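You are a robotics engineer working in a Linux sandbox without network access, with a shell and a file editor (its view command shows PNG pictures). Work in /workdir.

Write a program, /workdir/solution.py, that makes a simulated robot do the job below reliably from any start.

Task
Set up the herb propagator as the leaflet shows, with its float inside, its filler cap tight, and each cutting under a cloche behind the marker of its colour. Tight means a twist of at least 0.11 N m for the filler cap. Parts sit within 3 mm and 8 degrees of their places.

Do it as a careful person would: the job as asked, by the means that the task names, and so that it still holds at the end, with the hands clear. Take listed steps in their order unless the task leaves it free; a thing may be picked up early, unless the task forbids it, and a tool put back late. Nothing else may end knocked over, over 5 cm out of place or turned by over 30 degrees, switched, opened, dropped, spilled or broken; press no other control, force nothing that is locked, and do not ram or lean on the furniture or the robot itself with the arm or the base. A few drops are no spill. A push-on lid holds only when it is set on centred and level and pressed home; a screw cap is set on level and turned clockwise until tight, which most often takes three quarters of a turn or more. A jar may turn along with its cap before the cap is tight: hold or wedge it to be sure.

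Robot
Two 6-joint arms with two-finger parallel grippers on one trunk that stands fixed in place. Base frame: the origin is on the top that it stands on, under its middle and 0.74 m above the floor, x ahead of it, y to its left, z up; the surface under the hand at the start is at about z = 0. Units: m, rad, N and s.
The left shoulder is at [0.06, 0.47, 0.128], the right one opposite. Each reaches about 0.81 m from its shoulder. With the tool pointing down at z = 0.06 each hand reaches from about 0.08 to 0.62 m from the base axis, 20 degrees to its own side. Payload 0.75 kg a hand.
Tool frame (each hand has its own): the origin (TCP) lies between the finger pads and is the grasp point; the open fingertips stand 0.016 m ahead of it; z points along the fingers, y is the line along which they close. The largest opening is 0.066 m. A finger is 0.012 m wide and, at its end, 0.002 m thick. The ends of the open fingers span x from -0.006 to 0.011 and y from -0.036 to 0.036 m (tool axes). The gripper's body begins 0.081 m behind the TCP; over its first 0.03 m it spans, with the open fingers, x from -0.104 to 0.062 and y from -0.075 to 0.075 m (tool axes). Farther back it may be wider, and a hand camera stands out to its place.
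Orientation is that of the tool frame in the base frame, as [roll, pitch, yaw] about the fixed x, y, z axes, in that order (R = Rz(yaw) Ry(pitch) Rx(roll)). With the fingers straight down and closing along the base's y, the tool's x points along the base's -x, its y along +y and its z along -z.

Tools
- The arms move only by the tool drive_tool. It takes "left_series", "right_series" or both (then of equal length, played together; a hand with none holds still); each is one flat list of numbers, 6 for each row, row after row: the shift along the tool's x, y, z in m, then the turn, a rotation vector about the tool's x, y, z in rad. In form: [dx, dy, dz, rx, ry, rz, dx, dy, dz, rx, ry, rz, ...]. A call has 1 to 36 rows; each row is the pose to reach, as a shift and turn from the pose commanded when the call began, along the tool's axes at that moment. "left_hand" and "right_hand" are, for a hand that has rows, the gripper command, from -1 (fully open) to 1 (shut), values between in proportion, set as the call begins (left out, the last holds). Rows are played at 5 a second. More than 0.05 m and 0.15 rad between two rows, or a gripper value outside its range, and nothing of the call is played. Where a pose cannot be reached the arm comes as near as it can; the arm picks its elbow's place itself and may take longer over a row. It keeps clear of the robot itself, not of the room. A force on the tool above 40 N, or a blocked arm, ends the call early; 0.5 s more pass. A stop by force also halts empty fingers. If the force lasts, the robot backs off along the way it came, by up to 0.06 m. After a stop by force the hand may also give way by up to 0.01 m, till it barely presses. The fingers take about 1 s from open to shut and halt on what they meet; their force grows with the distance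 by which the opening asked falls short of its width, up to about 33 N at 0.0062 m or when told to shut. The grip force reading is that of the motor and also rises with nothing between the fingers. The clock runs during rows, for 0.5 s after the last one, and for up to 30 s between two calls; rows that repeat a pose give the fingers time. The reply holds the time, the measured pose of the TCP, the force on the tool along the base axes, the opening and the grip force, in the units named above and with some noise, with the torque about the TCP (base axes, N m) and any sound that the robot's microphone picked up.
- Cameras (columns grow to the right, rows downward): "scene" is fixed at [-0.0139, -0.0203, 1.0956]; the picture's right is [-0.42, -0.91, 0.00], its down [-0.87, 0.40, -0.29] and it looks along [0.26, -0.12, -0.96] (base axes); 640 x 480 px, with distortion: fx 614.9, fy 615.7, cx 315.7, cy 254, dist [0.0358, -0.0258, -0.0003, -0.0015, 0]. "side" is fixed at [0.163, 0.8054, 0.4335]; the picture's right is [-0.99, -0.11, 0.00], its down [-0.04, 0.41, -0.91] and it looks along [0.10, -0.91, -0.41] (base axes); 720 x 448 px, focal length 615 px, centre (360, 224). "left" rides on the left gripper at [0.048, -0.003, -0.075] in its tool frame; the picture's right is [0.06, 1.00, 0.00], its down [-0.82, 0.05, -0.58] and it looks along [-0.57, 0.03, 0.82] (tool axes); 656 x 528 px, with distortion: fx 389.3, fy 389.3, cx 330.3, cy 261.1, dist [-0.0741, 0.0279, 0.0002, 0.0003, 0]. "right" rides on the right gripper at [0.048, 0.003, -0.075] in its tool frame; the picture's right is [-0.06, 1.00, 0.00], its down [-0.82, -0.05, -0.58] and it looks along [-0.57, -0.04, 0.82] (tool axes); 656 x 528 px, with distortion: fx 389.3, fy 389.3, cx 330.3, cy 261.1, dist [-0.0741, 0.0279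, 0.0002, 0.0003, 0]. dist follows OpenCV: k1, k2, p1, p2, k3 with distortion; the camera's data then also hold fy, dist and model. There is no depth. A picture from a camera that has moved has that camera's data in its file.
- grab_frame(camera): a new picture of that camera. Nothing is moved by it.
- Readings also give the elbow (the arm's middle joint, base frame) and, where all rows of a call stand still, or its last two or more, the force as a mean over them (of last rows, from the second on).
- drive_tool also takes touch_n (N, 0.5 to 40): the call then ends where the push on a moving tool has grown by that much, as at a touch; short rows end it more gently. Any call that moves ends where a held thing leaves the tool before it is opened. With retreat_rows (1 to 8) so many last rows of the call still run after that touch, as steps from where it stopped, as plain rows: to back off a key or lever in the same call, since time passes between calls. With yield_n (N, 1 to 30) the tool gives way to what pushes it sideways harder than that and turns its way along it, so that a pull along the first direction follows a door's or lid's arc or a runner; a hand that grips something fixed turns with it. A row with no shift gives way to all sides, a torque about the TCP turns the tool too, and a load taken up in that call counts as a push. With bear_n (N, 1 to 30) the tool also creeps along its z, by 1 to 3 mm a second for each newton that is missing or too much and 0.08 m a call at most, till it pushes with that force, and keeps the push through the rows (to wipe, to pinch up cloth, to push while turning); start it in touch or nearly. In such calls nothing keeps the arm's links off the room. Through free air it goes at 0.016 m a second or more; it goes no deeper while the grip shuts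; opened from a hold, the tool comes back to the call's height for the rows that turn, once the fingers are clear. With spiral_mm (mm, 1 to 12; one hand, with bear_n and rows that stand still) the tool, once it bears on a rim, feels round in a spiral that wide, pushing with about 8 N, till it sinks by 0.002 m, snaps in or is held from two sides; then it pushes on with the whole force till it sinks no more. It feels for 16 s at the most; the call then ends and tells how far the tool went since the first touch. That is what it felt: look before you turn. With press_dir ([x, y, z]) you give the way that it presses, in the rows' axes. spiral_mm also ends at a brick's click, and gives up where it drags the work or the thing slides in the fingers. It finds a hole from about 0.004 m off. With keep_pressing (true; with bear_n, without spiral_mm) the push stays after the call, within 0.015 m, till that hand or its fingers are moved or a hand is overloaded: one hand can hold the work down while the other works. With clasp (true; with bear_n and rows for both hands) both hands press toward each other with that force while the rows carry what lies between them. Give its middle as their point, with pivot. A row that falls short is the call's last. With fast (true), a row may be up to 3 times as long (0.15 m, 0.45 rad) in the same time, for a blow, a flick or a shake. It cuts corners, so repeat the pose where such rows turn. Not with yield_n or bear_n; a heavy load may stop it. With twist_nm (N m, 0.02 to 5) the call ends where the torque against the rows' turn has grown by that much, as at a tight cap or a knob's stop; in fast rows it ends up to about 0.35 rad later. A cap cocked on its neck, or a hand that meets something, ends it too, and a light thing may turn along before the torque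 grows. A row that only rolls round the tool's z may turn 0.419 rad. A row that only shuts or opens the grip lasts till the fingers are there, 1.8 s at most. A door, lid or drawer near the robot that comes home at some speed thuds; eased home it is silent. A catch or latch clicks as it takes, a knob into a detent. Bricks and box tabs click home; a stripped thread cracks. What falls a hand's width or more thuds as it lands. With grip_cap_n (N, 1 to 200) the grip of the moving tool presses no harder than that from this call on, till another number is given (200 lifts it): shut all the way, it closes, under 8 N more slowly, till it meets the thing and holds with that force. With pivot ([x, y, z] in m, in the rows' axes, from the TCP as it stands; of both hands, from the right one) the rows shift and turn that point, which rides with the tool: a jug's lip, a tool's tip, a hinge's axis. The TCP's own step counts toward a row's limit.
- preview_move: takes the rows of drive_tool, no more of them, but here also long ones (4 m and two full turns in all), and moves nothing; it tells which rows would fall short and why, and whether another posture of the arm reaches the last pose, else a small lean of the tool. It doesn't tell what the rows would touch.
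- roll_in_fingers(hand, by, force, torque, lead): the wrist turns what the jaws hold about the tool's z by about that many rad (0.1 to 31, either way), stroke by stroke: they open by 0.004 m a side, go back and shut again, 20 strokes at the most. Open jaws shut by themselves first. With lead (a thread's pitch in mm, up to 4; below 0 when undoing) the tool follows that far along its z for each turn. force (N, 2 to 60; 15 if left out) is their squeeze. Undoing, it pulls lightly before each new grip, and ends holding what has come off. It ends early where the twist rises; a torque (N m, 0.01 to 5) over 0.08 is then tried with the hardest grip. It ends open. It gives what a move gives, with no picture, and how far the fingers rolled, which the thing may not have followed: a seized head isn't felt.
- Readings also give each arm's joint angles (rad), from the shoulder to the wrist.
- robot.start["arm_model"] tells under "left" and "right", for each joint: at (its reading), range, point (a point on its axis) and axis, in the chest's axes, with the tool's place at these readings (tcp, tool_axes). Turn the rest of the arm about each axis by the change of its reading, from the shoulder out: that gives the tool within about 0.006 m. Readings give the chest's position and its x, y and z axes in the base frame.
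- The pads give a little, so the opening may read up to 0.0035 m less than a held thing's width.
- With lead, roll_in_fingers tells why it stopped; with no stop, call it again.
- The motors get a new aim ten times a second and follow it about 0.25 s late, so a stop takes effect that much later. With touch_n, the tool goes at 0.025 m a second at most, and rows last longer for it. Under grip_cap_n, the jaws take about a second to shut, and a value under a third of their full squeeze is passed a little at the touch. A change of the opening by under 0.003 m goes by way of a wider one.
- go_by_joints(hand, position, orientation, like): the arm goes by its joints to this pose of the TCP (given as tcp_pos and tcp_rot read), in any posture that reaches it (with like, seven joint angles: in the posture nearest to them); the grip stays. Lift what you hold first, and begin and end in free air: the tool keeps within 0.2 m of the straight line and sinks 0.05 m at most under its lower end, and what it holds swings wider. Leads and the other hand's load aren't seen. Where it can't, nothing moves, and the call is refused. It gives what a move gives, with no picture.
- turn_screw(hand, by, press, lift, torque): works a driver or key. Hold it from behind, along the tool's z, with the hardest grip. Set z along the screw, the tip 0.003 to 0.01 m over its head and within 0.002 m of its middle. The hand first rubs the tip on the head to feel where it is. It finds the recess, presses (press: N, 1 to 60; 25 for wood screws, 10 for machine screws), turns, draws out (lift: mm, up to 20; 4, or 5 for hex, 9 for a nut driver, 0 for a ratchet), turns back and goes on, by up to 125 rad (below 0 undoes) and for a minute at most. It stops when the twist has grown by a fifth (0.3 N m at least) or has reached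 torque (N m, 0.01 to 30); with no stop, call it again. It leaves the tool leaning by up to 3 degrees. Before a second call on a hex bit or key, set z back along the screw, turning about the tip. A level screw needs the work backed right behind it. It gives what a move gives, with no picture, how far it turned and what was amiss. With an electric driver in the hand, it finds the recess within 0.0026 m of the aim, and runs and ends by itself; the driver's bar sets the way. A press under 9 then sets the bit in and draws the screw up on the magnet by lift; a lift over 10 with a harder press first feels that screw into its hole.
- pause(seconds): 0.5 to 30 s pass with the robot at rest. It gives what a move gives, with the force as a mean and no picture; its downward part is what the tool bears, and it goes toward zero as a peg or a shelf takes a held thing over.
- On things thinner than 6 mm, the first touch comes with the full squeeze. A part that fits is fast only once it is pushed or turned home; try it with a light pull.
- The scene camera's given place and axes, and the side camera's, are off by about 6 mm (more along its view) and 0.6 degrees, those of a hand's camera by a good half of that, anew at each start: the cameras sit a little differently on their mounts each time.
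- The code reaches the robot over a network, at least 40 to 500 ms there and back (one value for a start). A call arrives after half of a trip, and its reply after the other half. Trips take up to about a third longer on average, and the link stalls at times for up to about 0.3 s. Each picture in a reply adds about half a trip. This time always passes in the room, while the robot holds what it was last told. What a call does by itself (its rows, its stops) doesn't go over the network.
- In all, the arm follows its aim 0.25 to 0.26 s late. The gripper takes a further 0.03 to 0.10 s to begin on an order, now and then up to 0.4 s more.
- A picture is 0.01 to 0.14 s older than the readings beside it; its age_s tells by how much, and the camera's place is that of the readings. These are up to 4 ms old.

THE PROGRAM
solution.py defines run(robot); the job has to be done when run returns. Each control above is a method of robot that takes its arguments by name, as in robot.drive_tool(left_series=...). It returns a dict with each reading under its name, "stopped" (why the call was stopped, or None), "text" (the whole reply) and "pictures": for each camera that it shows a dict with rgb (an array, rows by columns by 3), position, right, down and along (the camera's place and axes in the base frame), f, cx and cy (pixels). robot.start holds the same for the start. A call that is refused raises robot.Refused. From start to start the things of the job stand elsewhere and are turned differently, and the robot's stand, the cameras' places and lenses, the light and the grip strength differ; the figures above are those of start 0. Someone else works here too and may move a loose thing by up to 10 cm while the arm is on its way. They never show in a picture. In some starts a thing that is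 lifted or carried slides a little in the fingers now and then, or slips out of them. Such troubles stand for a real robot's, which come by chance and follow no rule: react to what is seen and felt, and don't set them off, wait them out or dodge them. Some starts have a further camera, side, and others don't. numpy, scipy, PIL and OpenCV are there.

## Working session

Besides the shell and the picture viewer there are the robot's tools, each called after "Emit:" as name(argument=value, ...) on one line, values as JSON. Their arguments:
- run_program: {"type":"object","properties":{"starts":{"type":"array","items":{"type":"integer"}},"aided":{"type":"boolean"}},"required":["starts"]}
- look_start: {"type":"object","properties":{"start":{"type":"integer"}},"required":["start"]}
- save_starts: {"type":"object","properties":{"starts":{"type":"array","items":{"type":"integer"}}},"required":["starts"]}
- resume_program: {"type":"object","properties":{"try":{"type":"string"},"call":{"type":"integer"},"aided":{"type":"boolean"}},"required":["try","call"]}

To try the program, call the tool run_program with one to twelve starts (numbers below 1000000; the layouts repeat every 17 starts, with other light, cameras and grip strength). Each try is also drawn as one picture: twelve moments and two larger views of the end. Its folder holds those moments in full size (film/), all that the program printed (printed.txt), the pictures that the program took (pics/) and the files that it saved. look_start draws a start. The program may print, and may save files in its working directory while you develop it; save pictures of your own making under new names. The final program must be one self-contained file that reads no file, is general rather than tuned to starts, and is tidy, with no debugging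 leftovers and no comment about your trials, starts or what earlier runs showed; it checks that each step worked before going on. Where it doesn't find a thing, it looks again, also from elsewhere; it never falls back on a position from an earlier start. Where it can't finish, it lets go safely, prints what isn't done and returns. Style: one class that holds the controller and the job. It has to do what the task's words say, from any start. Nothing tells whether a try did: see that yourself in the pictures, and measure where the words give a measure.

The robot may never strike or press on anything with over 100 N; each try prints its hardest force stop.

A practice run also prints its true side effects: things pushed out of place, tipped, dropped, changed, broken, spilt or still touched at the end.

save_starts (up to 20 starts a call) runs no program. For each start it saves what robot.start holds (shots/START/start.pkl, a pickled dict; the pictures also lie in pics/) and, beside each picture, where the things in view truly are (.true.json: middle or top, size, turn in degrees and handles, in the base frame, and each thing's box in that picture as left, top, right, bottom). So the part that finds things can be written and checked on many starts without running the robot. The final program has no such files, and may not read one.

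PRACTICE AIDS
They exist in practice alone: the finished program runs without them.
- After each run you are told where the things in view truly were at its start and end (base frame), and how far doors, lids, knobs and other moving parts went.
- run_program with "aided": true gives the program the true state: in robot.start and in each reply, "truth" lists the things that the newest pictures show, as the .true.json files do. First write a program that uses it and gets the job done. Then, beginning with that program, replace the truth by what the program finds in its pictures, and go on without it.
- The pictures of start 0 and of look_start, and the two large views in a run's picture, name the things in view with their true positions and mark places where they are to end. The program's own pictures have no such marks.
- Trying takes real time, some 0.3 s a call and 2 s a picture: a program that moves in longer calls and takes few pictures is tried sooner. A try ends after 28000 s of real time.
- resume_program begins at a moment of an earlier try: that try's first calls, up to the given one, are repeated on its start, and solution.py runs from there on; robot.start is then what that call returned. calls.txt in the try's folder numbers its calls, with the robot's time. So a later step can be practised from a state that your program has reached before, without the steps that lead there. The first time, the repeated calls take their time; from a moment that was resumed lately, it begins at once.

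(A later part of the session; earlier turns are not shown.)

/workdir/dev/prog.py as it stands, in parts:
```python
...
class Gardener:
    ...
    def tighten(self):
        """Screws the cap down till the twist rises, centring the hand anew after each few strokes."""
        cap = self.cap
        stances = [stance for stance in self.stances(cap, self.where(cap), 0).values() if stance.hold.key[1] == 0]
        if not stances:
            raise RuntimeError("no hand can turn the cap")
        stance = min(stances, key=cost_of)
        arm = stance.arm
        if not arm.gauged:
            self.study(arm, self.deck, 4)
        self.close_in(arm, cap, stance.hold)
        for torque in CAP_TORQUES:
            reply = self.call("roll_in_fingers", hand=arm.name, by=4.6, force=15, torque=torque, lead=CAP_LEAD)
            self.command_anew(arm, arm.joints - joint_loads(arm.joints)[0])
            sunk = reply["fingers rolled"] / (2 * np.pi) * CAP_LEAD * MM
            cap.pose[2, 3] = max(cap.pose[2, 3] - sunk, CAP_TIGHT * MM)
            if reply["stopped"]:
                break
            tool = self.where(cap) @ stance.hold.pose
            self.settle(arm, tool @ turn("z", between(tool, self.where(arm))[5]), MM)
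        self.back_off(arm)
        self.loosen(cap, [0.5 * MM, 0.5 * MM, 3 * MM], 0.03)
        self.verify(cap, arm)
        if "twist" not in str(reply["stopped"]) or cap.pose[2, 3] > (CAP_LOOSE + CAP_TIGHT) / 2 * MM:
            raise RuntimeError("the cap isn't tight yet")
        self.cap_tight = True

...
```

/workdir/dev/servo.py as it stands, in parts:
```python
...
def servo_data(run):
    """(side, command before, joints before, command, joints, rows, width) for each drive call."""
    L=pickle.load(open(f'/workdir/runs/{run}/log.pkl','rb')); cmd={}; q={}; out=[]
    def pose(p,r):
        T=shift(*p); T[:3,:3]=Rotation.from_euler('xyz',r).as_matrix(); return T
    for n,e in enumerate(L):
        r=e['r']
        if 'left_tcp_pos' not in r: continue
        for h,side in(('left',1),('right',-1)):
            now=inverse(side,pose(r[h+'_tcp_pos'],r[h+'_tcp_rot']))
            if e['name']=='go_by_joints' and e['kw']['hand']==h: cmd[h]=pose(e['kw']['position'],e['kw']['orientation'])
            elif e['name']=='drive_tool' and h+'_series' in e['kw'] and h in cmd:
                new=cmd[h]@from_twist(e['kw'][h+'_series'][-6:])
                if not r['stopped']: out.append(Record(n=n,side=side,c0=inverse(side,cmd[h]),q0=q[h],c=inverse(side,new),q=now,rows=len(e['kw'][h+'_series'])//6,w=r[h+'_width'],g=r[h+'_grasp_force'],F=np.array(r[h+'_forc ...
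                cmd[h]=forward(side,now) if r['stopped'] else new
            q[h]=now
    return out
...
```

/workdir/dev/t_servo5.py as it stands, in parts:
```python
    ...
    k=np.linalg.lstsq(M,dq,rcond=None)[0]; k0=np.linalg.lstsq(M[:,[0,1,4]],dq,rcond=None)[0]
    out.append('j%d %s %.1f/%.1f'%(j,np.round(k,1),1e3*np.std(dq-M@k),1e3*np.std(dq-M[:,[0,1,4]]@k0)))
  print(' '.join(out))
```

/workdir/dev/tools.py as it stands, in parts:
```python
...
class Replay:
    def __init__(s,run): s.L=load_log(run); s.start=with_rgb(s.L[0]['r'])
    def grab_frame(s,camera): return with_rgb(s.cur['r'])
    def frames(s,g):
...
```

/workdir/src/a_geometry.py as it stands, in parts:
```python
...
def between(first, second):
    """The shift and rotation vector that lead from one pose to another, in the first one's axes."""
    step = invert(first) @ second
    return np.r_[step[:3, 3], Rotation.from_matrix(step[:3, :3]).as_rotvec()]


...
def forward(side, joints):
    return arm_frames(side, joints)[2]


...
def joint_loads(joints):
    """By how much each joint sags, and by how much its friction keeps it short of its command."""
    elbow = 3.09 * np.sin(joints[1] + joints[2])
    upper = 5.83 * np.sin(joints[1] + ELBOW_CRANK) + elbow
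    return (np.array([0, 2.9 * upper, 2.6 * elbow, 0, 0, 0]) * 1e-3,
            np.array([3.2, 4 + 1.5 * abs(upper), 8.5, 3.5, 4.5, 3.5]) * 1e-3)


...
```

Emit:
run_program(starts=[0,2,3,7,8,10,11,16], aided=true)

```text
start 0: the program ran to its end; ended at 1047 s after 759 calls; force stops 0; side effects: none; picture: runs/018_start0/film.png
truly, at the start (base frame, m): stoneware trough middle [0.263, -0.031, 0.031], turned 24.0 degrees; level float middle [0.231, 0.315, 0.048], turned -89.0 degrees; pot deck middle [0.408, 0.234, 0.034], turned -89.0 degrees; net pot middle [0.137, -0.251, 0.021], turned -92.0 degrees; basil cutting middle [0.335, -0.42, 0.047], turned -90.0 degrees; basil marker middle [0.245, -0.34, 0.034], turned -90.0 degrees; cloche middle [0.263, 0.243, 0.051], turned -89.0 degrees; net pot middle [0.463, -0.318, 0.032], turned 117.0 degrees; sage cutting middle [0.335, -0.26, 0.047], turned -90.0 degrees; sage marker middle [0.245, -0.415, 0.034], turned -90.0 degrees; cloche middle [0.225, 0.15, 0.051], turned -89.0 degrees; net pot middle [0.215, -0.514, 0.021], turned -4.0 degrees; oregano cutting middle [0.279, -0.3, 0.026], turned 57.0 degrees; oregano marker middle [0.245, -0.265, 0.034], turned -90.0 degrees; cloche middle [0.313, 0.157, 0.051], turned -89.0 degrees; filler cap middle [0.291, 0.317, 0.016], turned -89.0 degrees
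truly, at the end (base frame, m): stoneware trough middle [0.265, -0.029, 0.031], turned 25.0 degrees; level float middle [0.311, -0.04, 0.046], turned -110.0 degrees; pot deck middle [0.265, -0.029, 0.072], turned 25.0 degrees; net pot middle [0.258, -0.012, 0.056], turned 79.0 degrees; basil cutting middle [0.189, -0.044, 0.091], turned -29.0 degrees; basil marker middle [0.215, -0.099, 0.094], turned 25.0 degrees; cloche middle [0.189, -0.044, 0.111], turned -112.0 degrees; net pot middle [0.19, -0.043, 0.056], turned -158.0 degrees; sage cutting middle [0.257, -0.012, 0.091], turned -69.0 degrees; sage marker middle [0.283, -0.067, 0.094], turned 25.0 degrees; cloche middle [0.256, -0.011, 0.111], turned -102.0 degrees; net pot middle [0.325, 0.02, 0.056], turned 83.0 degrees; oregano cutting middle [0.325, 0.02, 0.091], turned -46.0 degrees; oregano marker middle [0.35, -0.034, 0.094], turned 26.0 degrees; cloche middle [0.325, 0.022, 0.111], turned -95.0 degrees; filler cap middle [0.246, -0.076, 0.085], turned -15.0 degrees
673 Setback: the red marker doesn't sit right.
758 The propagator is set up.
GRADE red marker 2.3/4, blue marker 2.1/5, cloche 2.1/0
time 1047 calls 759 cpu 87

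start 2: the program ran to its end; ended at 1545 s after 1014 calls; force stops 0; side effects: none; picture: runs/018_start2/film.png
truly, at the start (base frame, m): stoneware trough middle [0.293, 0.148, 0.031], turned -10.0 degrees; level float middle [0.235, 0.466, 0.048], turned -90.0 degrees; pot deck middle [0.43, 0.469, 0.029], turned 91.0 degrees; net pot middle [0.1, -0.154, 0.024], turned 139.0 degrees; basil cutting middle [0.327, -0.254, 0.047], turned -92.0 degrees; basil marker middle [0.24, -0.171, 0.034], turned -92.0 degrees; cloche middle [0.265, 0.394, 0.051], turned -90.0 degrees; net pot middle [0.549, -0.243, 0.024], turned 22.0 degrees; sage cutting middle [0.332, -0.095, 0.047], turned -92.0 degrees; sage marker middle [0.237, -0.246, 0.034], turned -92.0 degrees; cloche middle [0.226, 0.301, 0.051], turned -90.0 degrees; net pot middle [0.144, -0.05, 0.021], turned -132.0 degrees; oregano cutting middle [0.31, -0.18, 0.047], turned -68.0 degrees; oregano marker middle [0.242, -0.096, 0.034], turned -92.0 degrees; cloche middle [0.314, 0.307, 0.051], turned -90.0 degrees; filler cap middle [0.295, 0.467, 0.016], turned -90.0 degrees
truly, at the end (base frame, m): stoneware trough middle [0.294, 0.147, 0.031], turned -10.0 degrees; level float middle [0.326, 0.111, 0.046], turned -143.0 degrees; pot deck middle [0.293, 0.147, 0.072], turned -10.0 degrees; net pot middle [0.22, 0.178, 0.056], turned 150.0 degrees; basil cutting middle [0.22, 0.179, 0.091], turned -93.0 degrees; basil marker middle [0.24, -0.171, 0.034], turned -92.0 degrees; cloche middle [0.265, 0.394, 0.051], turned -90.0 degrees; net pot middle [0.295, 0.166, 0.056], turned 92.0 degrees; sage cutting middle [0.295, 0.165, 0.091], turned -8.0 degrees; sage marker middle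 [0.237, -0.246, 0.034], turned -92.0 degrees; cloche middle [0.226, 0.301, 0.051], turned -90.0 degrees; net pot middle [0.371, 0.153, 0.056], turned -105.0 degrees; oregano cutting middle [0.368, 0.162, 0.095], turned -45.0 degrees; oregano marker middle [0.242, -0.096, 0.034], turned -92.0 degrees; cloche middle [0.314, 0.307, 0.051], turned -90.0 degrees; filler cap middle [0.25, 0.12, 0.085], turned -26.0 degrees
211 Setback: the pot doesn't go into its place.
291 Setback: the pot doesn't go into its place.
506 Setback: the yellow cutting doesn't sit right.
531 Setback: the fingers closed to 44.7 mm on the yellow cutting.
606 Setback: the red cutting doesn't go into its place.
789 Setback: the yellow cutting isn't to be seen.
821 Setback: the yellow cutting isn't to be seen.
853 Setback: the yellow cutting isn't to be seen.
885 Setback: the yellow cutting isn't to be seen.
917 Setback: the yellow cutting isn't to be seen.
949 Setback: the yellow cutting isn't to be seen.
981 Setback: the yellow cutting isn't to be seen.
1013 Setback: the yellow cutting isn't to be seen.
1013 Not done: put the yellow cutting in, put the cloche in, put the cloche in, put the cloche in, put the red marker in, put the blue marker in, put the yellow marker in, check it all over.
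GRADE pot 2.5/0, red cutting 2.5/0, cloche 136.2/0, red marker 299.0/0, cloche 154.5/0, blue marker 362.0/0, yellow cutting 10.4/44, cloche 174.8/0, yellow marker 232.0/0
time 1545 calls 1014 cpu 136

start 3: the program ran to its end; ended at 856 s after 439 calls; force stops 0; side effects: none; picture: runs/018_start3/film.png
truly, at the start (base frame, m): stoneware trough middle [0.332, -0.052, 0.031], turned -93.0 degrees; level float middle [0.222, 0.317, 0.048], turned -90.0 degrees; pot deck middle [0.4, 0.353, 0.027], turned -77.0 degrees; net pot middle [0.529, -0.396, 0.024], turned -123.0 degrees; basil cutting middle [0.308, -0.415, 0.047], turned -90.0 degrees; basil marker middle [0.218, -0.335, 0.034], turned -90.0 degrees; cloche middle [0.252, 0.244, 0.051], turned -90.0 degrees; net pot middle [0.192, -0.112, 0.024], turned 124.0 degrees; sage cutting middle [0.308, -0.255, 0.047], turned -90.0 degrees; sage marker middle [0.218, -0.41, 0.034], turned -90.0 degrees; cloche middle [0.212, 0.152, 0.051], turned -90.0 degrees; net pot middle [0.427, -0.527, 0.021], turned -5.0 degrees; oregano cutting middle [0.308, -0.335, 0.047], turned -90.0 degrees; oregano marker middle [0.218, -0.26, 0.034], turned -90.0 degrees; cloche middle [0.3, 0.158, 0.051], turned -90.0 degrees; filler cap middle [0.282, 0.317, 0.016], turned -90.0 degrees
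truly, at the end (base frame, m): stoneware trough middle [0.338, -0.049, 0.031], turned -85.0 degrees; level float middle [0.312, -0.089, 0.046], turned -119.0 degrees; pot deck middle [0.204, -0.573, 0.015], turned -135.0 degrees; net pot middle [0.529, -0.396, 0.024], turned -123.0 degrees; basil cutting middle [0.308, -0.415, 0.047], turned -90.0 degrees; basil marker middle [0.218, -0.335, 0.034], turned -90.0 degrees; cloche middle [0.252, 0.244, 0.051], turned -90.0 degrees; net pot middle [0.192, -0.112, 0.024], turned 124.0 degrees; sage cutting middle [0.306, -0.254, 0.047], turned -91.0 degrees; sage marker middle [0.218, -0.41, 0.034], turned -90.0 degrees; cloche middle [0.212, 0.152, 0.051], turned -90.0 degrees; net pot middle [0.427, -0.527, 0.021], turned -5.0 degrees; oregano cutting middle [0.308, -0.335, 0.047], turned -90.0 degrees; oregano marker middle [0.218, -0.26, 0.034], turned -90.0 degrees; cloche middle [0.3, 0.158, 0.051], turned -90.0 degrees; filler cap middle [0.256, -0.572, 0.01], turned 75.0 degrees
163 Setback: the cap doesn't sit right.
204 Setback: the cap doesn't go into its place.
275 Setback: the cap doesn't show in its place.
304 Setback: no hand can bring the cap to its place.
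336 Setback: the cap isn't where it was.
369 Setback: the cap isn't to be seen.
402 Setback: the cap isn't to be seen.
437 Setback: the cap isn't to be seen.
438 Not done: put the cap in, tighten the cap, put the pot in, put the pot in, put the pot in, put the red cutting in, put the blue cutting in, put the yellow cutting in, put the cloche in, put the cloche in, put the cloche in, put the red marker in, put the blue marker in, put the yellow marker in, check it all over.
GRADE deck 543.9/167, cap 72.3/167, pot 158.2/76, red cutting 124.9/0, cloche 687.9/0, red marker 157.1/0, pot 218.9/76, blue cutting 344.3/0, cloche 738.5/0, blue marker 141.2/0, pot 286.5/76, yellow cutting 336.9/0, cloche 792.9/0, yellow marker 351.0/0
time 856 calls 439 cpu 117

start 7: the program ran to its end; ended at 1588 s after 1250 calls; force stops 0; side effects: none; picture: runs/018_start7/film.png
truly, at the start (base frame, m): stoneware trough middle [0.23, -0.011, 0.031], turned 80.0 degrees; level float middle [0.231, 0.358, 0.048], turned -91.0 degrees; pot deck middle [0.444, 0.363, 0.027], turned -1.0 degrees; net pot middle [0.44, -0.483, 0.021], turned -179.0 degrees; basil cutting middle [0.335, -0.37, 0.047], turned -90.0 degrees; basil marker middle [0.245, -0.29, 0.034], turned -90.0 degrees; cloche middle [0.261, 0.285, 0.051], turned -91.0 degrees; net pot middle [0.495, -0.303, 0.024], turned -16.0 degrees; sage cutting middle [0.335, -0.21, 0.047], turned -90.0 degrees; sage marker middle [0.245, -0.365, 0.034], turned -90.0 degrees; cloche middle [0.22, 0.193, 0.051], turned -91.0 degrees; net pot middle [0.403, -0.103, 0.024], turned 105.0 degrees; oregano cutting middle [0.335, -0.29, 0.047], turned -90.0 degrees; oregano marker middle [0.245, -0.215, 0.034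], turned -90.0 degrees; cloche middle [0.308, 0.197, 0.051], turned -91.0 degrees; filler cap middle [0.291, 0.358, 0.016], turned -91.0 degrees
truly, at the end (base frame, m): stoneware trough middle [0.23, -0.011, 0.031], turned 80.0 degrees; level float middle [0.266, 0.022, 0.046], turned -113.0 degrees; pot deck middle [0.231, -0.012, 0.072], turned 80.0 degrees; net pot middle [0.226, 0.065, 0.056], turned -139.0 degrees; basil cutting middle [0.199, -0.083, 0.091], turned -30.0 degrees; basil marker middle [0.255, -0.092, 0.094], turned 80.0 degrees; cloche middle [0.199, -0.081, 0.111], turned -131.0 degrees; net pot middle [0.212, -0.009, 0.056], turned -152.0 degrees; sage cutting middle [0.212, -0.009, 0.091], turned -81.0 degrees; sage marker middle [0.268, -0.019, 0.094], turned 80.0 degrees; cloche middle [0.225, 0.066, 0.111], turned -101.0 degrees; net pot middle [0.199, -0.082, 0.056], turned 106.0 degrees; oregano cutting middle [0.226, 0.065, 0.091], turned -75.0 degrees; oregano marker middle [0.286, 0.07, 0.089], turned 80.0 degrees; cloche middle [0.212, -0.008, 0.111], turned -119.0 degrees; filler cap middle [0.257, -0.055, 0.085], turned -29.0 degrees
747 Setback: the yellow marker doesn't go into its place.
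765 Setback: the yellow marker isn't where it was.
830 Setback: the yellow marker doesn't go into its place.
916 Setback: the yellow marker doesn't go into its place.
1000 Setback: the yellow marker doesn't go into its place.
1080 Setback: the yellow marker doesn't go into its place.
1164 Setback: the yellow marker doesn't go into its place.
1241 Setback: the yellow marker doesn't go into its place.
1249 Not done: put the yellow marker in, check it all over.
GRADE red marker 2.5/6, blue marker 2.4/6, yellow marker 16.1/49
time 1588 calls 1250 cpu 110

start 8: the program ran to its end; ended at 961 s after 595 calls; force stops 0; side effects: none; picture: runs/018_start8/film.png
truly, at the start (base frame, m): stoneware trough middle [0.286, 0.008, 0.031], turned -92.0 degrees; level float middle [0.185, 0.365, 0.048], turned -90.0 degrees; pot deck middle [0.36, 0.28, 0.034], turned -90.0 degrees; net pot middle [0.275, -0.508, 0.024], turned -53.0 degrees; basil cutting middle [0.367, -0.304, 0.026], turned -116.0 degrees; basil marker middle [0.195, -0.29, 0.034], turned -90.0 degrees; cloche middle [0.215, 0.292, 0.051], turned -90.0 degrees; net pot middle [0.177, -0.035, 0.024], turned 7.0 degrees; sage cutting middle [0.285, -0.21, 0.047], turned -90.0 degrees; sage marker middle [0.195, -0.365, 0.034], turned -90.0 degrees; cloche middle [0.175, 0.2, 0.051], turned -90.0 degrees; net pot middle [0.511, -0.294, 0.024], turned -68.0 degrees; oregano cutting middle [0.285, -0.289, 0.047], turned -89.0 degrees; oregano marker middle [0.195, -0.215, 0.034], turned -90.0 degrees; cloche middle [0.263, 0.205, 0.051], turned -90.0 degrees; filler cap middle [0.245, 0.365, 0.016], turned -90.0 degrees
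truly, at the end (base frame, m): stoneware trough middle [0.287, 0.005, 0.031], turned -92.0 degrees; level float middle [0.256, -0.031, 0.046], turned -120.0 degrees; pot deck middle [0.286, 0.006, 0.072], turned -92.0 degrees; net pot middle [0.305, 0.006, 0.056], turned 83.0 degrees; basil cutting middle [0.31, 0.084, 0.094], turned -116.0 degrees; basil marker middle [0.195, -0.29, 0.034], turned -90.0 degrees; cloche middle [0.215, 0.292, 0.051], turned -90.0 degrees; net pot middle [0.307, 0.08, 0.056], turned -1.0 degrees; sage cutting middle [0.305, 0.006, 0.091], turned -87.0 degrees; sage marker middle [0.195, -0.365, 0.034], turned -90.0 degrees; cloche middle [0.175, 0.2, 0.051], turned -90.0 degrees; net pot middle [0.304, -0.07, 0.056], turned 50.0 degrees; oregano cutting middle [0.304, -0.07, 0.091], turned -80.0 degrees; oregano marker middle [0.195, -0.215, 0.034], turned -90.0 degrees; cloche middle [0.263, 0.205, 0.051], turned -90.0 degrees; filler cap middle [0.253, 0.044, 0.085], turned -9.0 degrees
148 Setback: the cap isn't tight yet.
208 Setback: the pot isn't where it was.
428 Setback: the red cutting doesn't sit right.
444 Setback: the fingers closed to 44.3 mm on the red cutting.
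478 Setback: the red cutting isn't to be seen.
506 Setback: the red cutting isn't to be seen.
534 Setback: the red cutting isn't to be seen.
562 Setback: the red cutting isn't to be seen.
594 Setback: the red cutting isn't to be seen.
594 Not done: put the red cutting in, put the cloche in, put the cloche in, put the cloche in, put the red marker in, put the blue marker in, put the yellow marker in, check it all over.
GRADE red cutting 5.3/18, cloche 145.4/0, red marker 380.9/0, cloche 212.7/0, blue marker 380.6/0, cloche 283.8/0, yellow marker 166.4/0
time 961 calls 595 cpu 99

start 10: the program ran to its end; ended at 627 s after 384 calls; force stops 0; side effects: none; picture: runs/018_start10/film.png
truly, at the start (base frame, m): stoneware trough middle [0.276, 0.022, 0.031], turned 177.0 degrees; level float middle [0.163, 0.347, 0.048], turned -84.0 degrees; pot deck middle [0.346, 0.28, 0.034], turned -84.0 degrees; net pot middle [0.2, -0.096, 0.024], turned 99.0 degrees; basil cutting middle [0.285, -0.37, 0.047], turned -90.0 degrees; basil marker middle [0.195, -0.29, 0.034], turned -90.0 degrees; cloche middle [0.2, 0.277, 0.051], turned -84.0 degrees; net pot middle [0.366, -0.101, 0.024], turned -42.0 degrees; sage cutting middle [0.285, -0.21, 0.047], turned -90.0 degrees; sage marker middle [0.195, -0.365, 0.034], turned -90.0 degrees; cloche middle [0.17, 0.182, 0.051], turned -84.0 degrees; net pot middle [0.088, -0.308, 0.021], turned -105.0 degrees; oregano cutting middle [0.285, -0.29, 0.047], turned -90.0 degrees; oregano marker middle [0.195, -0.215, 0.034], turned -90.0 degrees; cloche middle [0.257, 0.195, 0.051], turned -84.0 degrees; filler cap middle [0.223, 0.353, 0.016], turned -84.0 degrees
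truly, at the end (base frame, m): stoneware trough middle [0.276, 0.023, 0.031], turned 176.0 degrees; level float middle [0.242, 0.056, 0.046], turned -99.0 degrees; pot deck middle [0.276, 0.023, 0.072], turned 176.0 degrees; net pot middle [0.349, -0.001, 0.056], turned 108.0 degrees; basil cutting middle [0.285, -0.37, 0.047], turned -90.0 degrees; basil marker middle [0.195, -0.29, 0.034], turned -90.0 degrees; cloche middle [0.179, 0.249, 0.051], turned -85.0 degrees; net pot middle [0.275, 0.003, 0.056], turned -83.0 degrees; sage cutting middle [0.285, -0.21, 0.047], turned -90.0 degrees; sage marker middle [0.195, -0.365, 0.034], turned -90.0 degrees; cloche middle [0.17, 0.182, 0.051], turned -84.0 degrees; net pot middle [0.088, -0.308, 0.021], turned -105.0 degrees; oregano cutting middle [0.285, -0.29, 0.047], turned -90.0 degrees; oregano marker middle [0.195, -0.215, 0.034], turned -90.0 degrees; cloche middle [0.257, 0.195, 0.051], turned -84.0 degrees; filler cap middle [0.316, 0.054, 0.085], turned -168.0 degrees
254 Setback: the fingers met something on their way to the pot.
272 Setback: the fingers met something on their way to the pot.
290 Setback: the fingers met something on their way to the pot.
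308 Setback: the fingers met something on their way to the pot.
326 Setback: the fingers met something on their way to the pot.
344 Setback: the fingers met something on their way to the pot.
362 Setback: the fingers met something on their way to the pot.
380 Setback: the fingers met something on their way to the pot.
383 Not done: put the pot in, put the red cutting in, put the blue cutting in, put the yellow cutting in, put the cloche in, put the cloche in, put the cloche in, put the red marker in, put the blue marker in, put the yellow marker in, check it all over.
GRADE red cutting 377.0/0, cloche 225.0/0, red marker 386.8/0, blue cutting 218.8/0, cloche 200.9/0, blue marker 440.1/0, pot 75.4/0, yellow cutting 314.2/0, cloche 185.3/0, yellow marker 289.6/0
time 627 calls 384 cpu 73

start 11: the program ran to its end; ended at 296 s after 190 calls; force stops 0; side effects: none; picture: runs/018_start11/film.png
truly, at the start (base frame, m): stoneware trough middle [0.32, 0.04, 0.031], turned -84.0 degrees; level float middle [0.173, 0.414, 0.048], turned -86.0 degrees; pot deck middle [0.353, 0.339, 0.034], turned -86.0 degrees; net pot middle [0.093, -0.244, 0.021], turned 96.0 degrees; basil cutting middle [0.285, -0.32, 0.047], turned -90.0 degrees; basil marker middle [0.195, -0.24, 0.034], turned -90.0 degrees; cloche middle [0.189, 0.337, 0.051], turned 8.0 degrees; net pot middle [0.145, -0.036, 0.024], turned 139.0 degrees; sage cutting middle [0.285, -0.16, 0.047], turned -90.0 degrees; sage marker middle [0.195, -0.315, 0.034], turned -90.0 degrees; cloche middle [0.173, 0.248, 0.051], turned -86.0 degrees; net pot middle [0.277, -0.429, 0.021], turned -34.0 degrees; oregano cutting middle [0.285, -0.24, 0.047], turned -90.0 degrees; oregano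 marker middle [0.195, -0.165, 0.034], turned -90.0 degrees; cloche middle [0.261, 0.259, 0.051], turned -86.0 degrees; filler cap middle [0.233, 0.417, 0.016], turned -86.0 degrees
truly, at the end (base frame, m): stoneware trough middle [0.32, 0.04, 0.031], turned -84.0 degrees; level float middle [0.173, 0.414, 0.048], turned -86.0 degrees; pot deck middle [0.353, 0.339, 0.034], turned -86.0 degrees; net pot middle [0.093, -0.244, 0.021], turned 96.0 degrees; basil cutting middle [0.285, -0.32, 0.047], turned -90.0 degrees; basil marker middle [0.195, -0.24, 0.034], turned -90.0 degrees; cloche middle [0.189, 0.337, 0.051], turned 8.0 degrees; net pot middle [0.145, -0.036, 0.024], turned 139.0 degrees; sage cutting middle [0.285, -0.16, 0.047], turned -90.0 degrees; sage marker middle [0.195, -0.315, 0.034], turned -90.0 degrees; cloche middle [0.173, 0.248, 0.051], turned -86.0 degrees; net pot middle [0.277, -0.429, 0.021], turned -34.0 degrees; oregano cutting middle [0.285, -0.24, 0.047], turned -90.0 degrees; oregano marker middle [0.195, -0.165, 0.034], turned -90.0 degrees; cloche middle [0.261, 0.259, 0.051], turned -86.0 degrees; filler cap middle [0.233, 0.417, 0.016], turned -86.0 degrees
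64 Setback: the fingers met something on their way to the float.
78 Setback: the fingers met something on their way to the float.
96 Setback: the fingers met something on their way to the float.
115 Setback: the fingers met something on their way to the float.
137 Setback: the fingers met something on their way to the float.
152 Setback: the fingers met something on their way to the float.
170 Setback: the fingers met something on their way to the float.
186 Setback: the fingers met something on their way to the float.
189 Not done: put the float in, put the deck in, put the cap in, tighten the cap, put the pot in, put the pot in, put the pot in, put the red cutting in, put the blue cutting in, put the yellow cutting in, put the cloche in, put the cloche in, put the cloche in, put the red marker in, put the blue marker in, put the yellow marker in, check it all over.
GRADE deck 303.2/0, float 431.8/0, cap 98.9/0, pot 502.7/0, red cutting 739.7/0, cloche 189.8/0, red marker 661.1/0, pot 439.5/0, blue cutting 507.9/0, cloche 139.3/0, blue marker 662.2/0, pot 380.6/0, yellow cutting 513.9/0, cloche 118.4/0, yellow marker 444.4/0
time 296 calls 190 cpu 41

start 16: the program ran to its end; ended at 291 s after 208 calls; force stops 0; side effects: none; picture: runs/018_start16/film.png
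truly, at the start (base frame, m): stoneware trough middle [0.265, 0.021, 0.031], turned -165.0 degrees; level float middle [0.23, 0.411, 0.048], turned -91.0 degrees; pot deck middle [0.404, 0.322, 0.034], turned -91.0 degrees; net pot middle [0.448, -0.156, 0.032], turned 98.0 degrees; basil cutting middle [0.335, -0.32, 0.047], turned -90.0 degrees; basil marker middle [0.245, -0.24, 0.034], turned -90.0 degrees; cloche middle [0.259, 0.337, 0.051], turned -91.0 degrees; net pot middle [0.142, -0.287, 0.021], turned -94.0 degrees; sage cutting middle [0.335, -0.16, 0.047], turned -90.0 degrees; sage marker middle [0.245, -0.315, 0.034], turned -90.0 degrees; cloche middle [0.217, 0.246, 0.051], turned -91.0 degrees; net pot middle [0.534, -0.238, 0.021], turned 46.0 degrees; oregano cutting middle [0.335, -0.239, 0.047], turned -90.0 degrees; oregano marker middle [0.245, -0.165, 0.034], turned -90.0 degrees; cloche middle [0.305, 0.249, 0.051], turned -91.0 degrees; filler cap middle [0.29, 0.41, 0.016], turned -91.0 degrees
truly, at the end (base frame, m): stoneware trough middle [0.265, 0.021, 0.031], turned -165.0 degrees; level float middle [0.222, 0.04, 0.046], turned -148.0 degrees; pot deck middle [0.42, 0.316, 0.034], turned -92.0 degrees; net pot middle [0.448, -0.156, 0.032], turned 98.0 degrees; basil cutting middle [0.335, -0.32, 0.047], turned -90.0 degrees; basil marker middle [0.245, -0.24, 0.034], turned -90.0 degrees; cloche middle [0.259, 0.337, 0.051], turned -91.0 degrees; net pot middle [0.142, -0.287, 0.021], turned -94.0 degrees; sage cutting middle [0.335, -0.16, 0.047], turned -90.0 degrees; sage marker middle [0.245, -0.315, 0.034], turned -90.0 degrees; cloche middle [0.217, 0.246, 0.051], turned -91.0 degrees; net pot middle [0.534, -0.238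, 0.021], turned 46.0 degrees; oregano cutting middle [0.335, -0.239, 0.047], turned -90.0 degrees; oregano marker middle [0.245, -0.165, 0.034], turned -90.0 degrees; cloche middle [0.305, 0.249, 0.051], turned -91.0 degrees; filler cap middle [0.29, 0.41, 0.016], turned -91.0 degrees
87 Setback: the left arm was stopped: stopped in row 9 (left hand): the held thing left the tool; the commanded pose is now the measured one.
106 Setback: the fingers met something on their way to the deck.
124 Setback: the fingers met something on their way to the deck.
140 Setback: the fingers met something on their way to the deck.
158 Setback: the fingers met something on their way to the deck.
174 Setback: the fingers met something on their way to the deck.
190 Setback: the fingers met something on their way to the deck.
204 Setback: the fingers met something on their way to the deck.
207 Not done: put the deck in, put the cap in, tighten the cap, put the pot in, put the pot in, put the pot in, put the red cutting in, put the blue cutting in, put the yellow cutting in, put the cloche in, put the cloche in, put the cloche in, put the red marker in, put the blue marker in, put the yellow marker in, check it all over.
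GRADE deck 335.4/0, cap 116.2/0, pot 546.5/0, red cutting 718.3/0, cloche 191.5/0, red marker 647.5/0, pot 471.6/0, blue cutting 486.6/0, cloche 151.1/0, blue marker 647.0/0, pot 396.8/0, yellow cutting 490.0/0, cloche 133.5/0, yellow marker 429.0/0
time 291 calls 208 cpu 40
```

```bash
cd /workdir; cat > dev/tr.sh <<'EOF'
#!/bin/bash
# tr.sh run from to
awk -v a=$2 -v b=$3 '$1>=a && $1<=b' /workdir/runs/$1/trace.txt | sed -E 's/^ *([0-9]+) +[0-9.]+ +/\1 /' | cut -c1-${4:-140}
EOF
chmod +x dev/tr.sh; dev/tr.sh 018_start11 57 64; echo; dev/tr.sh 018_start16 81 87; dev/tr.sh 018_start16 101 106; echo; dev/tr.sh 018_start10 236 254 | grep -v "step.*z[5-9]"
```

```text
57 look#27 left  float:0.95/s1/e1.00 chg[0.2 -0.3 -0.7] tilt0.4 ERR[-0.8 -0.4 -1.4]0
58 step l z110.5 miss [1.9 0.4 1.7] 0.6 F [0.6 -0.6 2.5] w17.3 g0
59 step l z108.1 miss [0.5 0.2 -0.7] 0.2 F [0.9 0.9 1.9] w17.3 g0
60 look#28 left  float:0.94/s0/e0.95 chg[0.1 0.1 -0.3] tilt0.3 ERR[-0.8 -0.3 -1.7]0
61 step l z104.1 miss [0.5 1.7 -0.3] 0.2 F [0.2 -0.2 1.4] w17.3 g0
62 step l z101.2 miss [0.8 -0.2 1.7] 0.2 F [1.5 0.0 0.4] w17.3 g0
63 step l z101.1 miss [1.1 -1.0 4.2] 0.2 F [1.3 -0.2 1.2] w17.3 g0
64 step l z100.7 miss [1.0 -0.9 3.9] 0.2 F [0.3 0.6 0.9] w17.3 g0
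64 advance left 15.6
64 TROUBLE Setback: the fingers met something on their way to the float.
64 == SNAP put the float in cpu 29

81 step l z55.2 miss [-0.4 -0.1 0.1] 0.3 F [1.1 0.6 0.7] w20.9 g0
82 step l z49.9 miss [-1.2 -0.8 -0.8] 0.4 F [0.7 -0.8 1.8] w20.9 g0
83 step l z48.3 miss [-0.0 -0.0 0.1] 0.2 F [0.1 -0.9 1.3] w20.9 g0
83 advance left 0.1
84 fingers 0.0 -> 11.1 g33
85 step l z75.2 miss [-0.8 0.1 -3.1] 0.7 F [1.0 -0.6 -3.3] w11.1 g33
86 look#28 left  deck:0.93/s1/e0.34 chg[0.2 0.0 0.1] tilt0.2 ERR[-5.6 -0.3 -0.5]-1
87 ! drive_tool stopped in row 9 (left hand): the held thing left the tool; the commanded pose is now the measured one [] 
87 TROUBLE Setback: the left arm was stopped: stopped in row 9 (left hand): the held thing left the tool; the commanded pose is now the meas
87 == SNAP put the deck in cpu 29
101 step l z75.3 miss [0.2 -0.2 3.1] 0.5 F [-0.1 0.5 0.4] w21.4 g0
102 step l z75.2 miss [-0.1 -0.1 3.0] 0.4 F [1.3 -0.1 0.3] w21.4 g0
103 step l z75.2 miss [1.4 -0.8 4.4] 0.8 F [0.9 0.4 1.6] w21.4 g0
104 step l z73.7 miss [-0.4 -1.0 3.0] 0.7 F [0.8 -0.9 0.6] w21.4 g0
105 step l z73.8 miss [0.6 -0.6 4.6] 0.8 F [-2.4 1.0 -0.3] w21.4 g0
106 step l z73.8 miss [0.9 -0.8 4.6] 0.9 F [-2.1 1.4 -0.1] w21.4 g0
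106 advance left 25.7
106 TROUBLE Setback: the fingers met something on their way to the deck.
106 == SNAP put the deck in cpu 33

236 look#56 right  deck:0.93/s2/e0.38 pot:0.94/s0/e0.81 chg[-0.5 -0.6 -0.5] tilt0.3 ERR[1.0 -0.1 -0.9]0
237 travel r [272 -1 138] w65.9
238 look#57 right  deck:0.93/s3/e0.30 pot:1.00/s0/e1.00 chg[0.1 -0.1 0.1] tilt0.4 ERR[1.1 -0.2 -0.8]0
238 VERIFY pot True [-1.1 20.0 -36.9] rot [0.2 -0.2 142.8]
238 == SNAP put the pot in cpu 50
238 PLAN pot right (0, -40, 0) 0.9 seat [91 -310 20]
240 travel r [24 -306 80] w59.0
241 look#58 right  pot:0.98/s0/e1.00 chg[1.0 -0.1 -0.1] tilt76.7 ERR[3.8 -1.7 -1.4]1
247 look#59 right  pot:0.95/s0/e1.00 chg[0.1 0.1 0.0] tilt76.7 ERR[3.9 -1.7 -1.4]1
253 step r z107.3 miss [-25.5 -4.5 27.8] 1.3 F [0.4 0.1 -2.5] w59.0 g0
254 step r z133.4 miss [-25.6 -2.6 28.7] 0.8 F [0.0 0.7 -1.4] w59.0 g0
254 advance left 135.1
254 TROUBLE Setback: the fingers met something on their way to the pot.
254 == SNAP put the pot in cpu 53
```

```bash
cd /workdir/dev; ./tr.sh 018_start10 242 246; python - <<'EOF'
from servo import *
import collections
C=collections.Counter()
for run in sorted(glob.glob('/workdir/runs/018_*')):
    L=pickle.load(open(run+'/log.pkl','rb'))
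    for n,e in enumerate(L[1:],1):
        for l in e['r'].get('text','').split('\n'):
            if not l.startswith(('t:','left_','right_','chest','fingers rolled','strokes')) and e['name']!='grab_frame':
                import re; k=re.sub(r'[-0-9.]+','#',l)[:260]
                if not C[k]: print(run[-7:],n,l[:400])
                C[k]+=1
print(list(C.values()))
print([k for k in pickle.load(open('/workdir/runs/018_start10/log.pkl','rb'))[243]['r']])
for run in sorted(glob.glob('/workdir/runs/018_*')):
    D=servo_data(run.split('/')[-1]); out=''
    for side in (1,-1):
        S=[d for d in D if d.side==side and abs(d.F[2])<4 and d.g<28]
        for j in range(6):
            dq=np.array([d.q[j]-d.q0[j] for d in S]); e=np.array([(d.c[j]-d.q[j]+joint_loads(d.q)[0][j])/joint_loads(d.q)[1][j] for d in S])
            out+=' %.1f/%.1f'%(np.median(e[dq>.006]) if (dq>.006).any() else 0,-np.median(e[dq<-.006]) if (dq<-.006).any() else 0)
        out+=' |'
    print(run[-2:],out)
EOF
```

```text
242 step r z75.5 miss [-23.0 -0.4 24.3] 0.6 F [-0.6 0.1 2.1] w59.0 g0
243 step r z78.6 miss [-27.5 -2.6 27.4] 0.7 F [-1.3 1.2 0.1] w59.0 g0
244 step r z78.8 miss [-27.5 -1.3 27.6] 0.4 F [-0.5 -0.3 1.7] w59.0 g0
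245 step r z79.1 miss [-27.1 -2.0 27.9] 0.5 F [-1.5 0.5 0.7] w59.0 g0
246 step r z80.1 miss [-28.4 -3.8 28.9] 0.6 F [-1.4 1.1 0.0] w59.0 g0
_start0 4 right joints allow a turn about the tool's z of: [4.363, -1.571]
_start0 7 left joints allow a turn about the tool's z of: [1.745, -4.189]
_start0 145 stopped: the twist at the wrist rose to the torque asked for
start10 242 right hand out of reach, approached as far as the arm can: row 1 (row 1: the arm would meet the robot's body; short by 0.007 m and 0.0 rad)
start11 63 left hand out of reach, approached as far as the arm can: row 1 (row 1: the arm would meet the robot's body; short by 0.004 m and 0.0 rad)
start16 87 stopped in row 9 (left hand): the held thing left the tool; the commanded pose is now the measured one
_start3 158 stopped: the force on the tool changed by as much as was asked; the commanded pose is now the measured one
_start3 294 heard: thud
[1986, 1652, 5, 2, 1, 1, 3, 1]
['stopped', 'text', 't', 'left_tcp_pos', 'left_tcp_rot', 'left_force', 'left_ft_torque', 'left_width', 'left_grasp_force', 'left_joint angles', 'left_elbow', 'right_tcp_pos', 'right_tcp_rot', 'right_force', 'right_ft_torque', 'right_width', 'right_grasp_force', 'right_joint angles', 'right_elbow', 'right hand out of reach, approached as far as the arm can', "right joints allow a turn about the tool's z of", 'chest position', 'chest axes', 'truth', 'pictures']
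t0  0.4/0.1 1.0/0.7 0.2/1.3 0.7/-0.2 1.1/0.2 0.4/-0.2 | 0.8/0.7 0.9/1.2 0.8/1.1 0.6/0.3 0.7/0.4 0.5/0.4 |
10  0.4/0.2 0.9/1.0 1.0/1.2 1.0/0.3 0.8/1.1 0.7/0.6 | -25.8/35.9 1.6/0.6 5.7/-13.6 -6.8/2.9 -26.4/0.4 -0.7/1.4 |
11  0.3/1.5 1.0/1.1 3.0/-1.3 1.2/-0.0 -2.9/4.9 -0.2/1.2 | -0.4/0.9 0.7/1.2 1.3/1.0 1.4/0.6 0.2/0.9 0.7/1.4 |
16  0.4/0.2 1.3/-0.8 0.8/1.0 -0.7/1.7 1.2/0.2 0.8/0.2 | 0.5/0.8 1.2/1.0 0.9/1.2 0.4/0.5 1.7/1.0 0.2/0.9 |
t2  0.4/0.4 1.0/0.9 0.6/1.2 0.5/0.2 0.9/0.7 -0.0/0.4 | 1.7/-0.5 1.1/1.1 0.1/2.3 0.2/-0.0 2.4/-0.9 1.5/0.1 |
t3  -0.5/1.3 0.9/0.9 0.5/1.3 0.5/0.7 0.9/0.8 1.0/0.8 | 0.3/0.5 1.0/1.0 1.0/1.0 0.5/0.5 0.8/0.9 0.7/0.9 |
t7  0.6/0.7 0.7/1.5 1.4/0.2 0.3/0.2 -0.1/0.8 0.2/0.5 | 0.3/0.9 1.3/0.5 0.1/1.7 0.4/0.4 1.3/0.4 0.4/0.1 |
t8  0.3/0.2 1.0/1.1 0.5/1.0 0.8/0.4 0.8/0.3 0.5/0.5 | 0.3/0.1 1.0/0.9 0.9/1.1 0.9/-0.3 0.8/0.8 0.4/0.5 |
```

```bash
cd /workdir/dev; python - <<'EOF'
from servo import *
for run,side in(('018_start2',-1),('018_start7',-1),('018_start7',1)):
    D=[d for d in servo_data(run) if d.side==side and abs(d.F[2])<4 and d.g<28]; print(run,side)
    for k in range(0,len(D)-30,max(40,len(D)//8)):
        S=D[k:k+40]; R=[]
        for d in S:
            sag,fr=joint_loads(d.q); dq=d.q-d.q0
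            est=d.q-sag+np.clip(dq/.004,-1,1)*fr*np.array([.5,1,1,.5,.7,.5])
            A,B=forward(side,d.c),forward(side,est); R.append(np.r_[B[:3,3]-A[:3,3],A[:3,:3]@between(A,B)[3:]])
        print('  ',S[0].n,(np.median(R,0)*1e3).round(1))
L=pickle.load(open('/workdir/runs/018_start3/log.pkl','rb'))
for n in range(155,162): print(n,L[n]['name'],str(L[n]['kw'])[:90],L[n]['r'].get('t'),L[n]['r'].get('stopped'),L[n]['r'].get('fingers rolled'))
EOF
```

```text
018_start2 -1
   15 [-0.4 -1.8 -2.3  0.2  1.  -0.4]
   510 [-0.2 -1.7 -1.5  2.1  4.  -0.1]
   593 [ 0.3 -1.5 -2.   1.1  2.3  0.2]
   663 [-0.2 -1.5 -2.7 -1.   1.1  1.1]
   799 [ 0.6 -1.8 -2.4 -0.5  2.3  1.4]
018_start7 -1
   11 [ 0.1 -0.2  0.4 -0.2  0.5  0.5]
   276 [-0.8 -0.7  0.   0.5  3.2  0.6]
   391 [-1.5 -0.1 -0.3 -1.6  2.1 -0.3]
   676 [-1.5 -0.5 -0.5 -1.1  0.1  1.2]
   796 [-1.1 -1.1 -0.4  0.1  1.9  0.9]
   910 [-1.4 -1.7 -0.2 -0.8 -0.3  1.2]
   1018 [-0.7 -1.5  0.5  1.2 -0.1  0.3]
   1128 [-1.  -1.9  1.3  0.3 -0.3  1. ]
018_start7 1
   4 [-0.  -0.  -0.4  0.   1.  -0.4]
   74 [-0.6  0.3 -0.1  1.   0.5  1.7]
   158 [ 1.  -1.1 -2.3  5.2  1.4  1. ]
   487 [ 1.2 -1.  -1.2  4.4  0.4  1.7]
   539 [ 1.3 -1.3 -1.1  2.2  2.2  0.4]
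155 go_by_joints {'hand': 'right', 'position': [0.3026823154396849, -0.011155237991205266, 0.11049194265898 269.8 None None
156 drive_tool {'right_series': [0.0012589585158517824, 0.0010367459271748425, -0.005507409336911323, -0. 270.6 None None
157 drive_tool {'right_series': [-0.001697599373610803, 0.003928117230373077, -0.004712755025037235, -0.0 271.4 None None
158 roll_in_fingers {'hand': 'right', 'by': 4.6, 'force': 15, 'torque': 0.2, 'lead': 2.5} 307.3 the force on the tool changed by as much as was asked; the commanded pose is now the measured one 1.047
159 go_by_joints {'hand': 'right', 'position': [0.30285679284853545, -0.01001304354268653, 0.11380667488158 308.1 None None
160 drive_tool {'right_series': [-0.0018207258181947017, -0.001940514680783545, -0.023387925782854327, -0 309.6 None None
161 grab_frame {'camera': 'right'} None None None
```

```bash
cd /workdir && ls && wc -l src/* && cat build.sh
```

```text
build.sh
dev
pics
runs
shots
solution.py
src
start0
tmp
  262 src/a_geometry.py
  165 src/b_models.py
  313 src/c_vision.py
   56 src/d_reach.py
  221 src/e_filter.py
  151 src/f_motion.py
  106 src/g_plan.py
  300 src/h_job.py
 1574 total
#!/bin/bash
cd /workdir && cat src/?_*.py > dev/prog.py
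```

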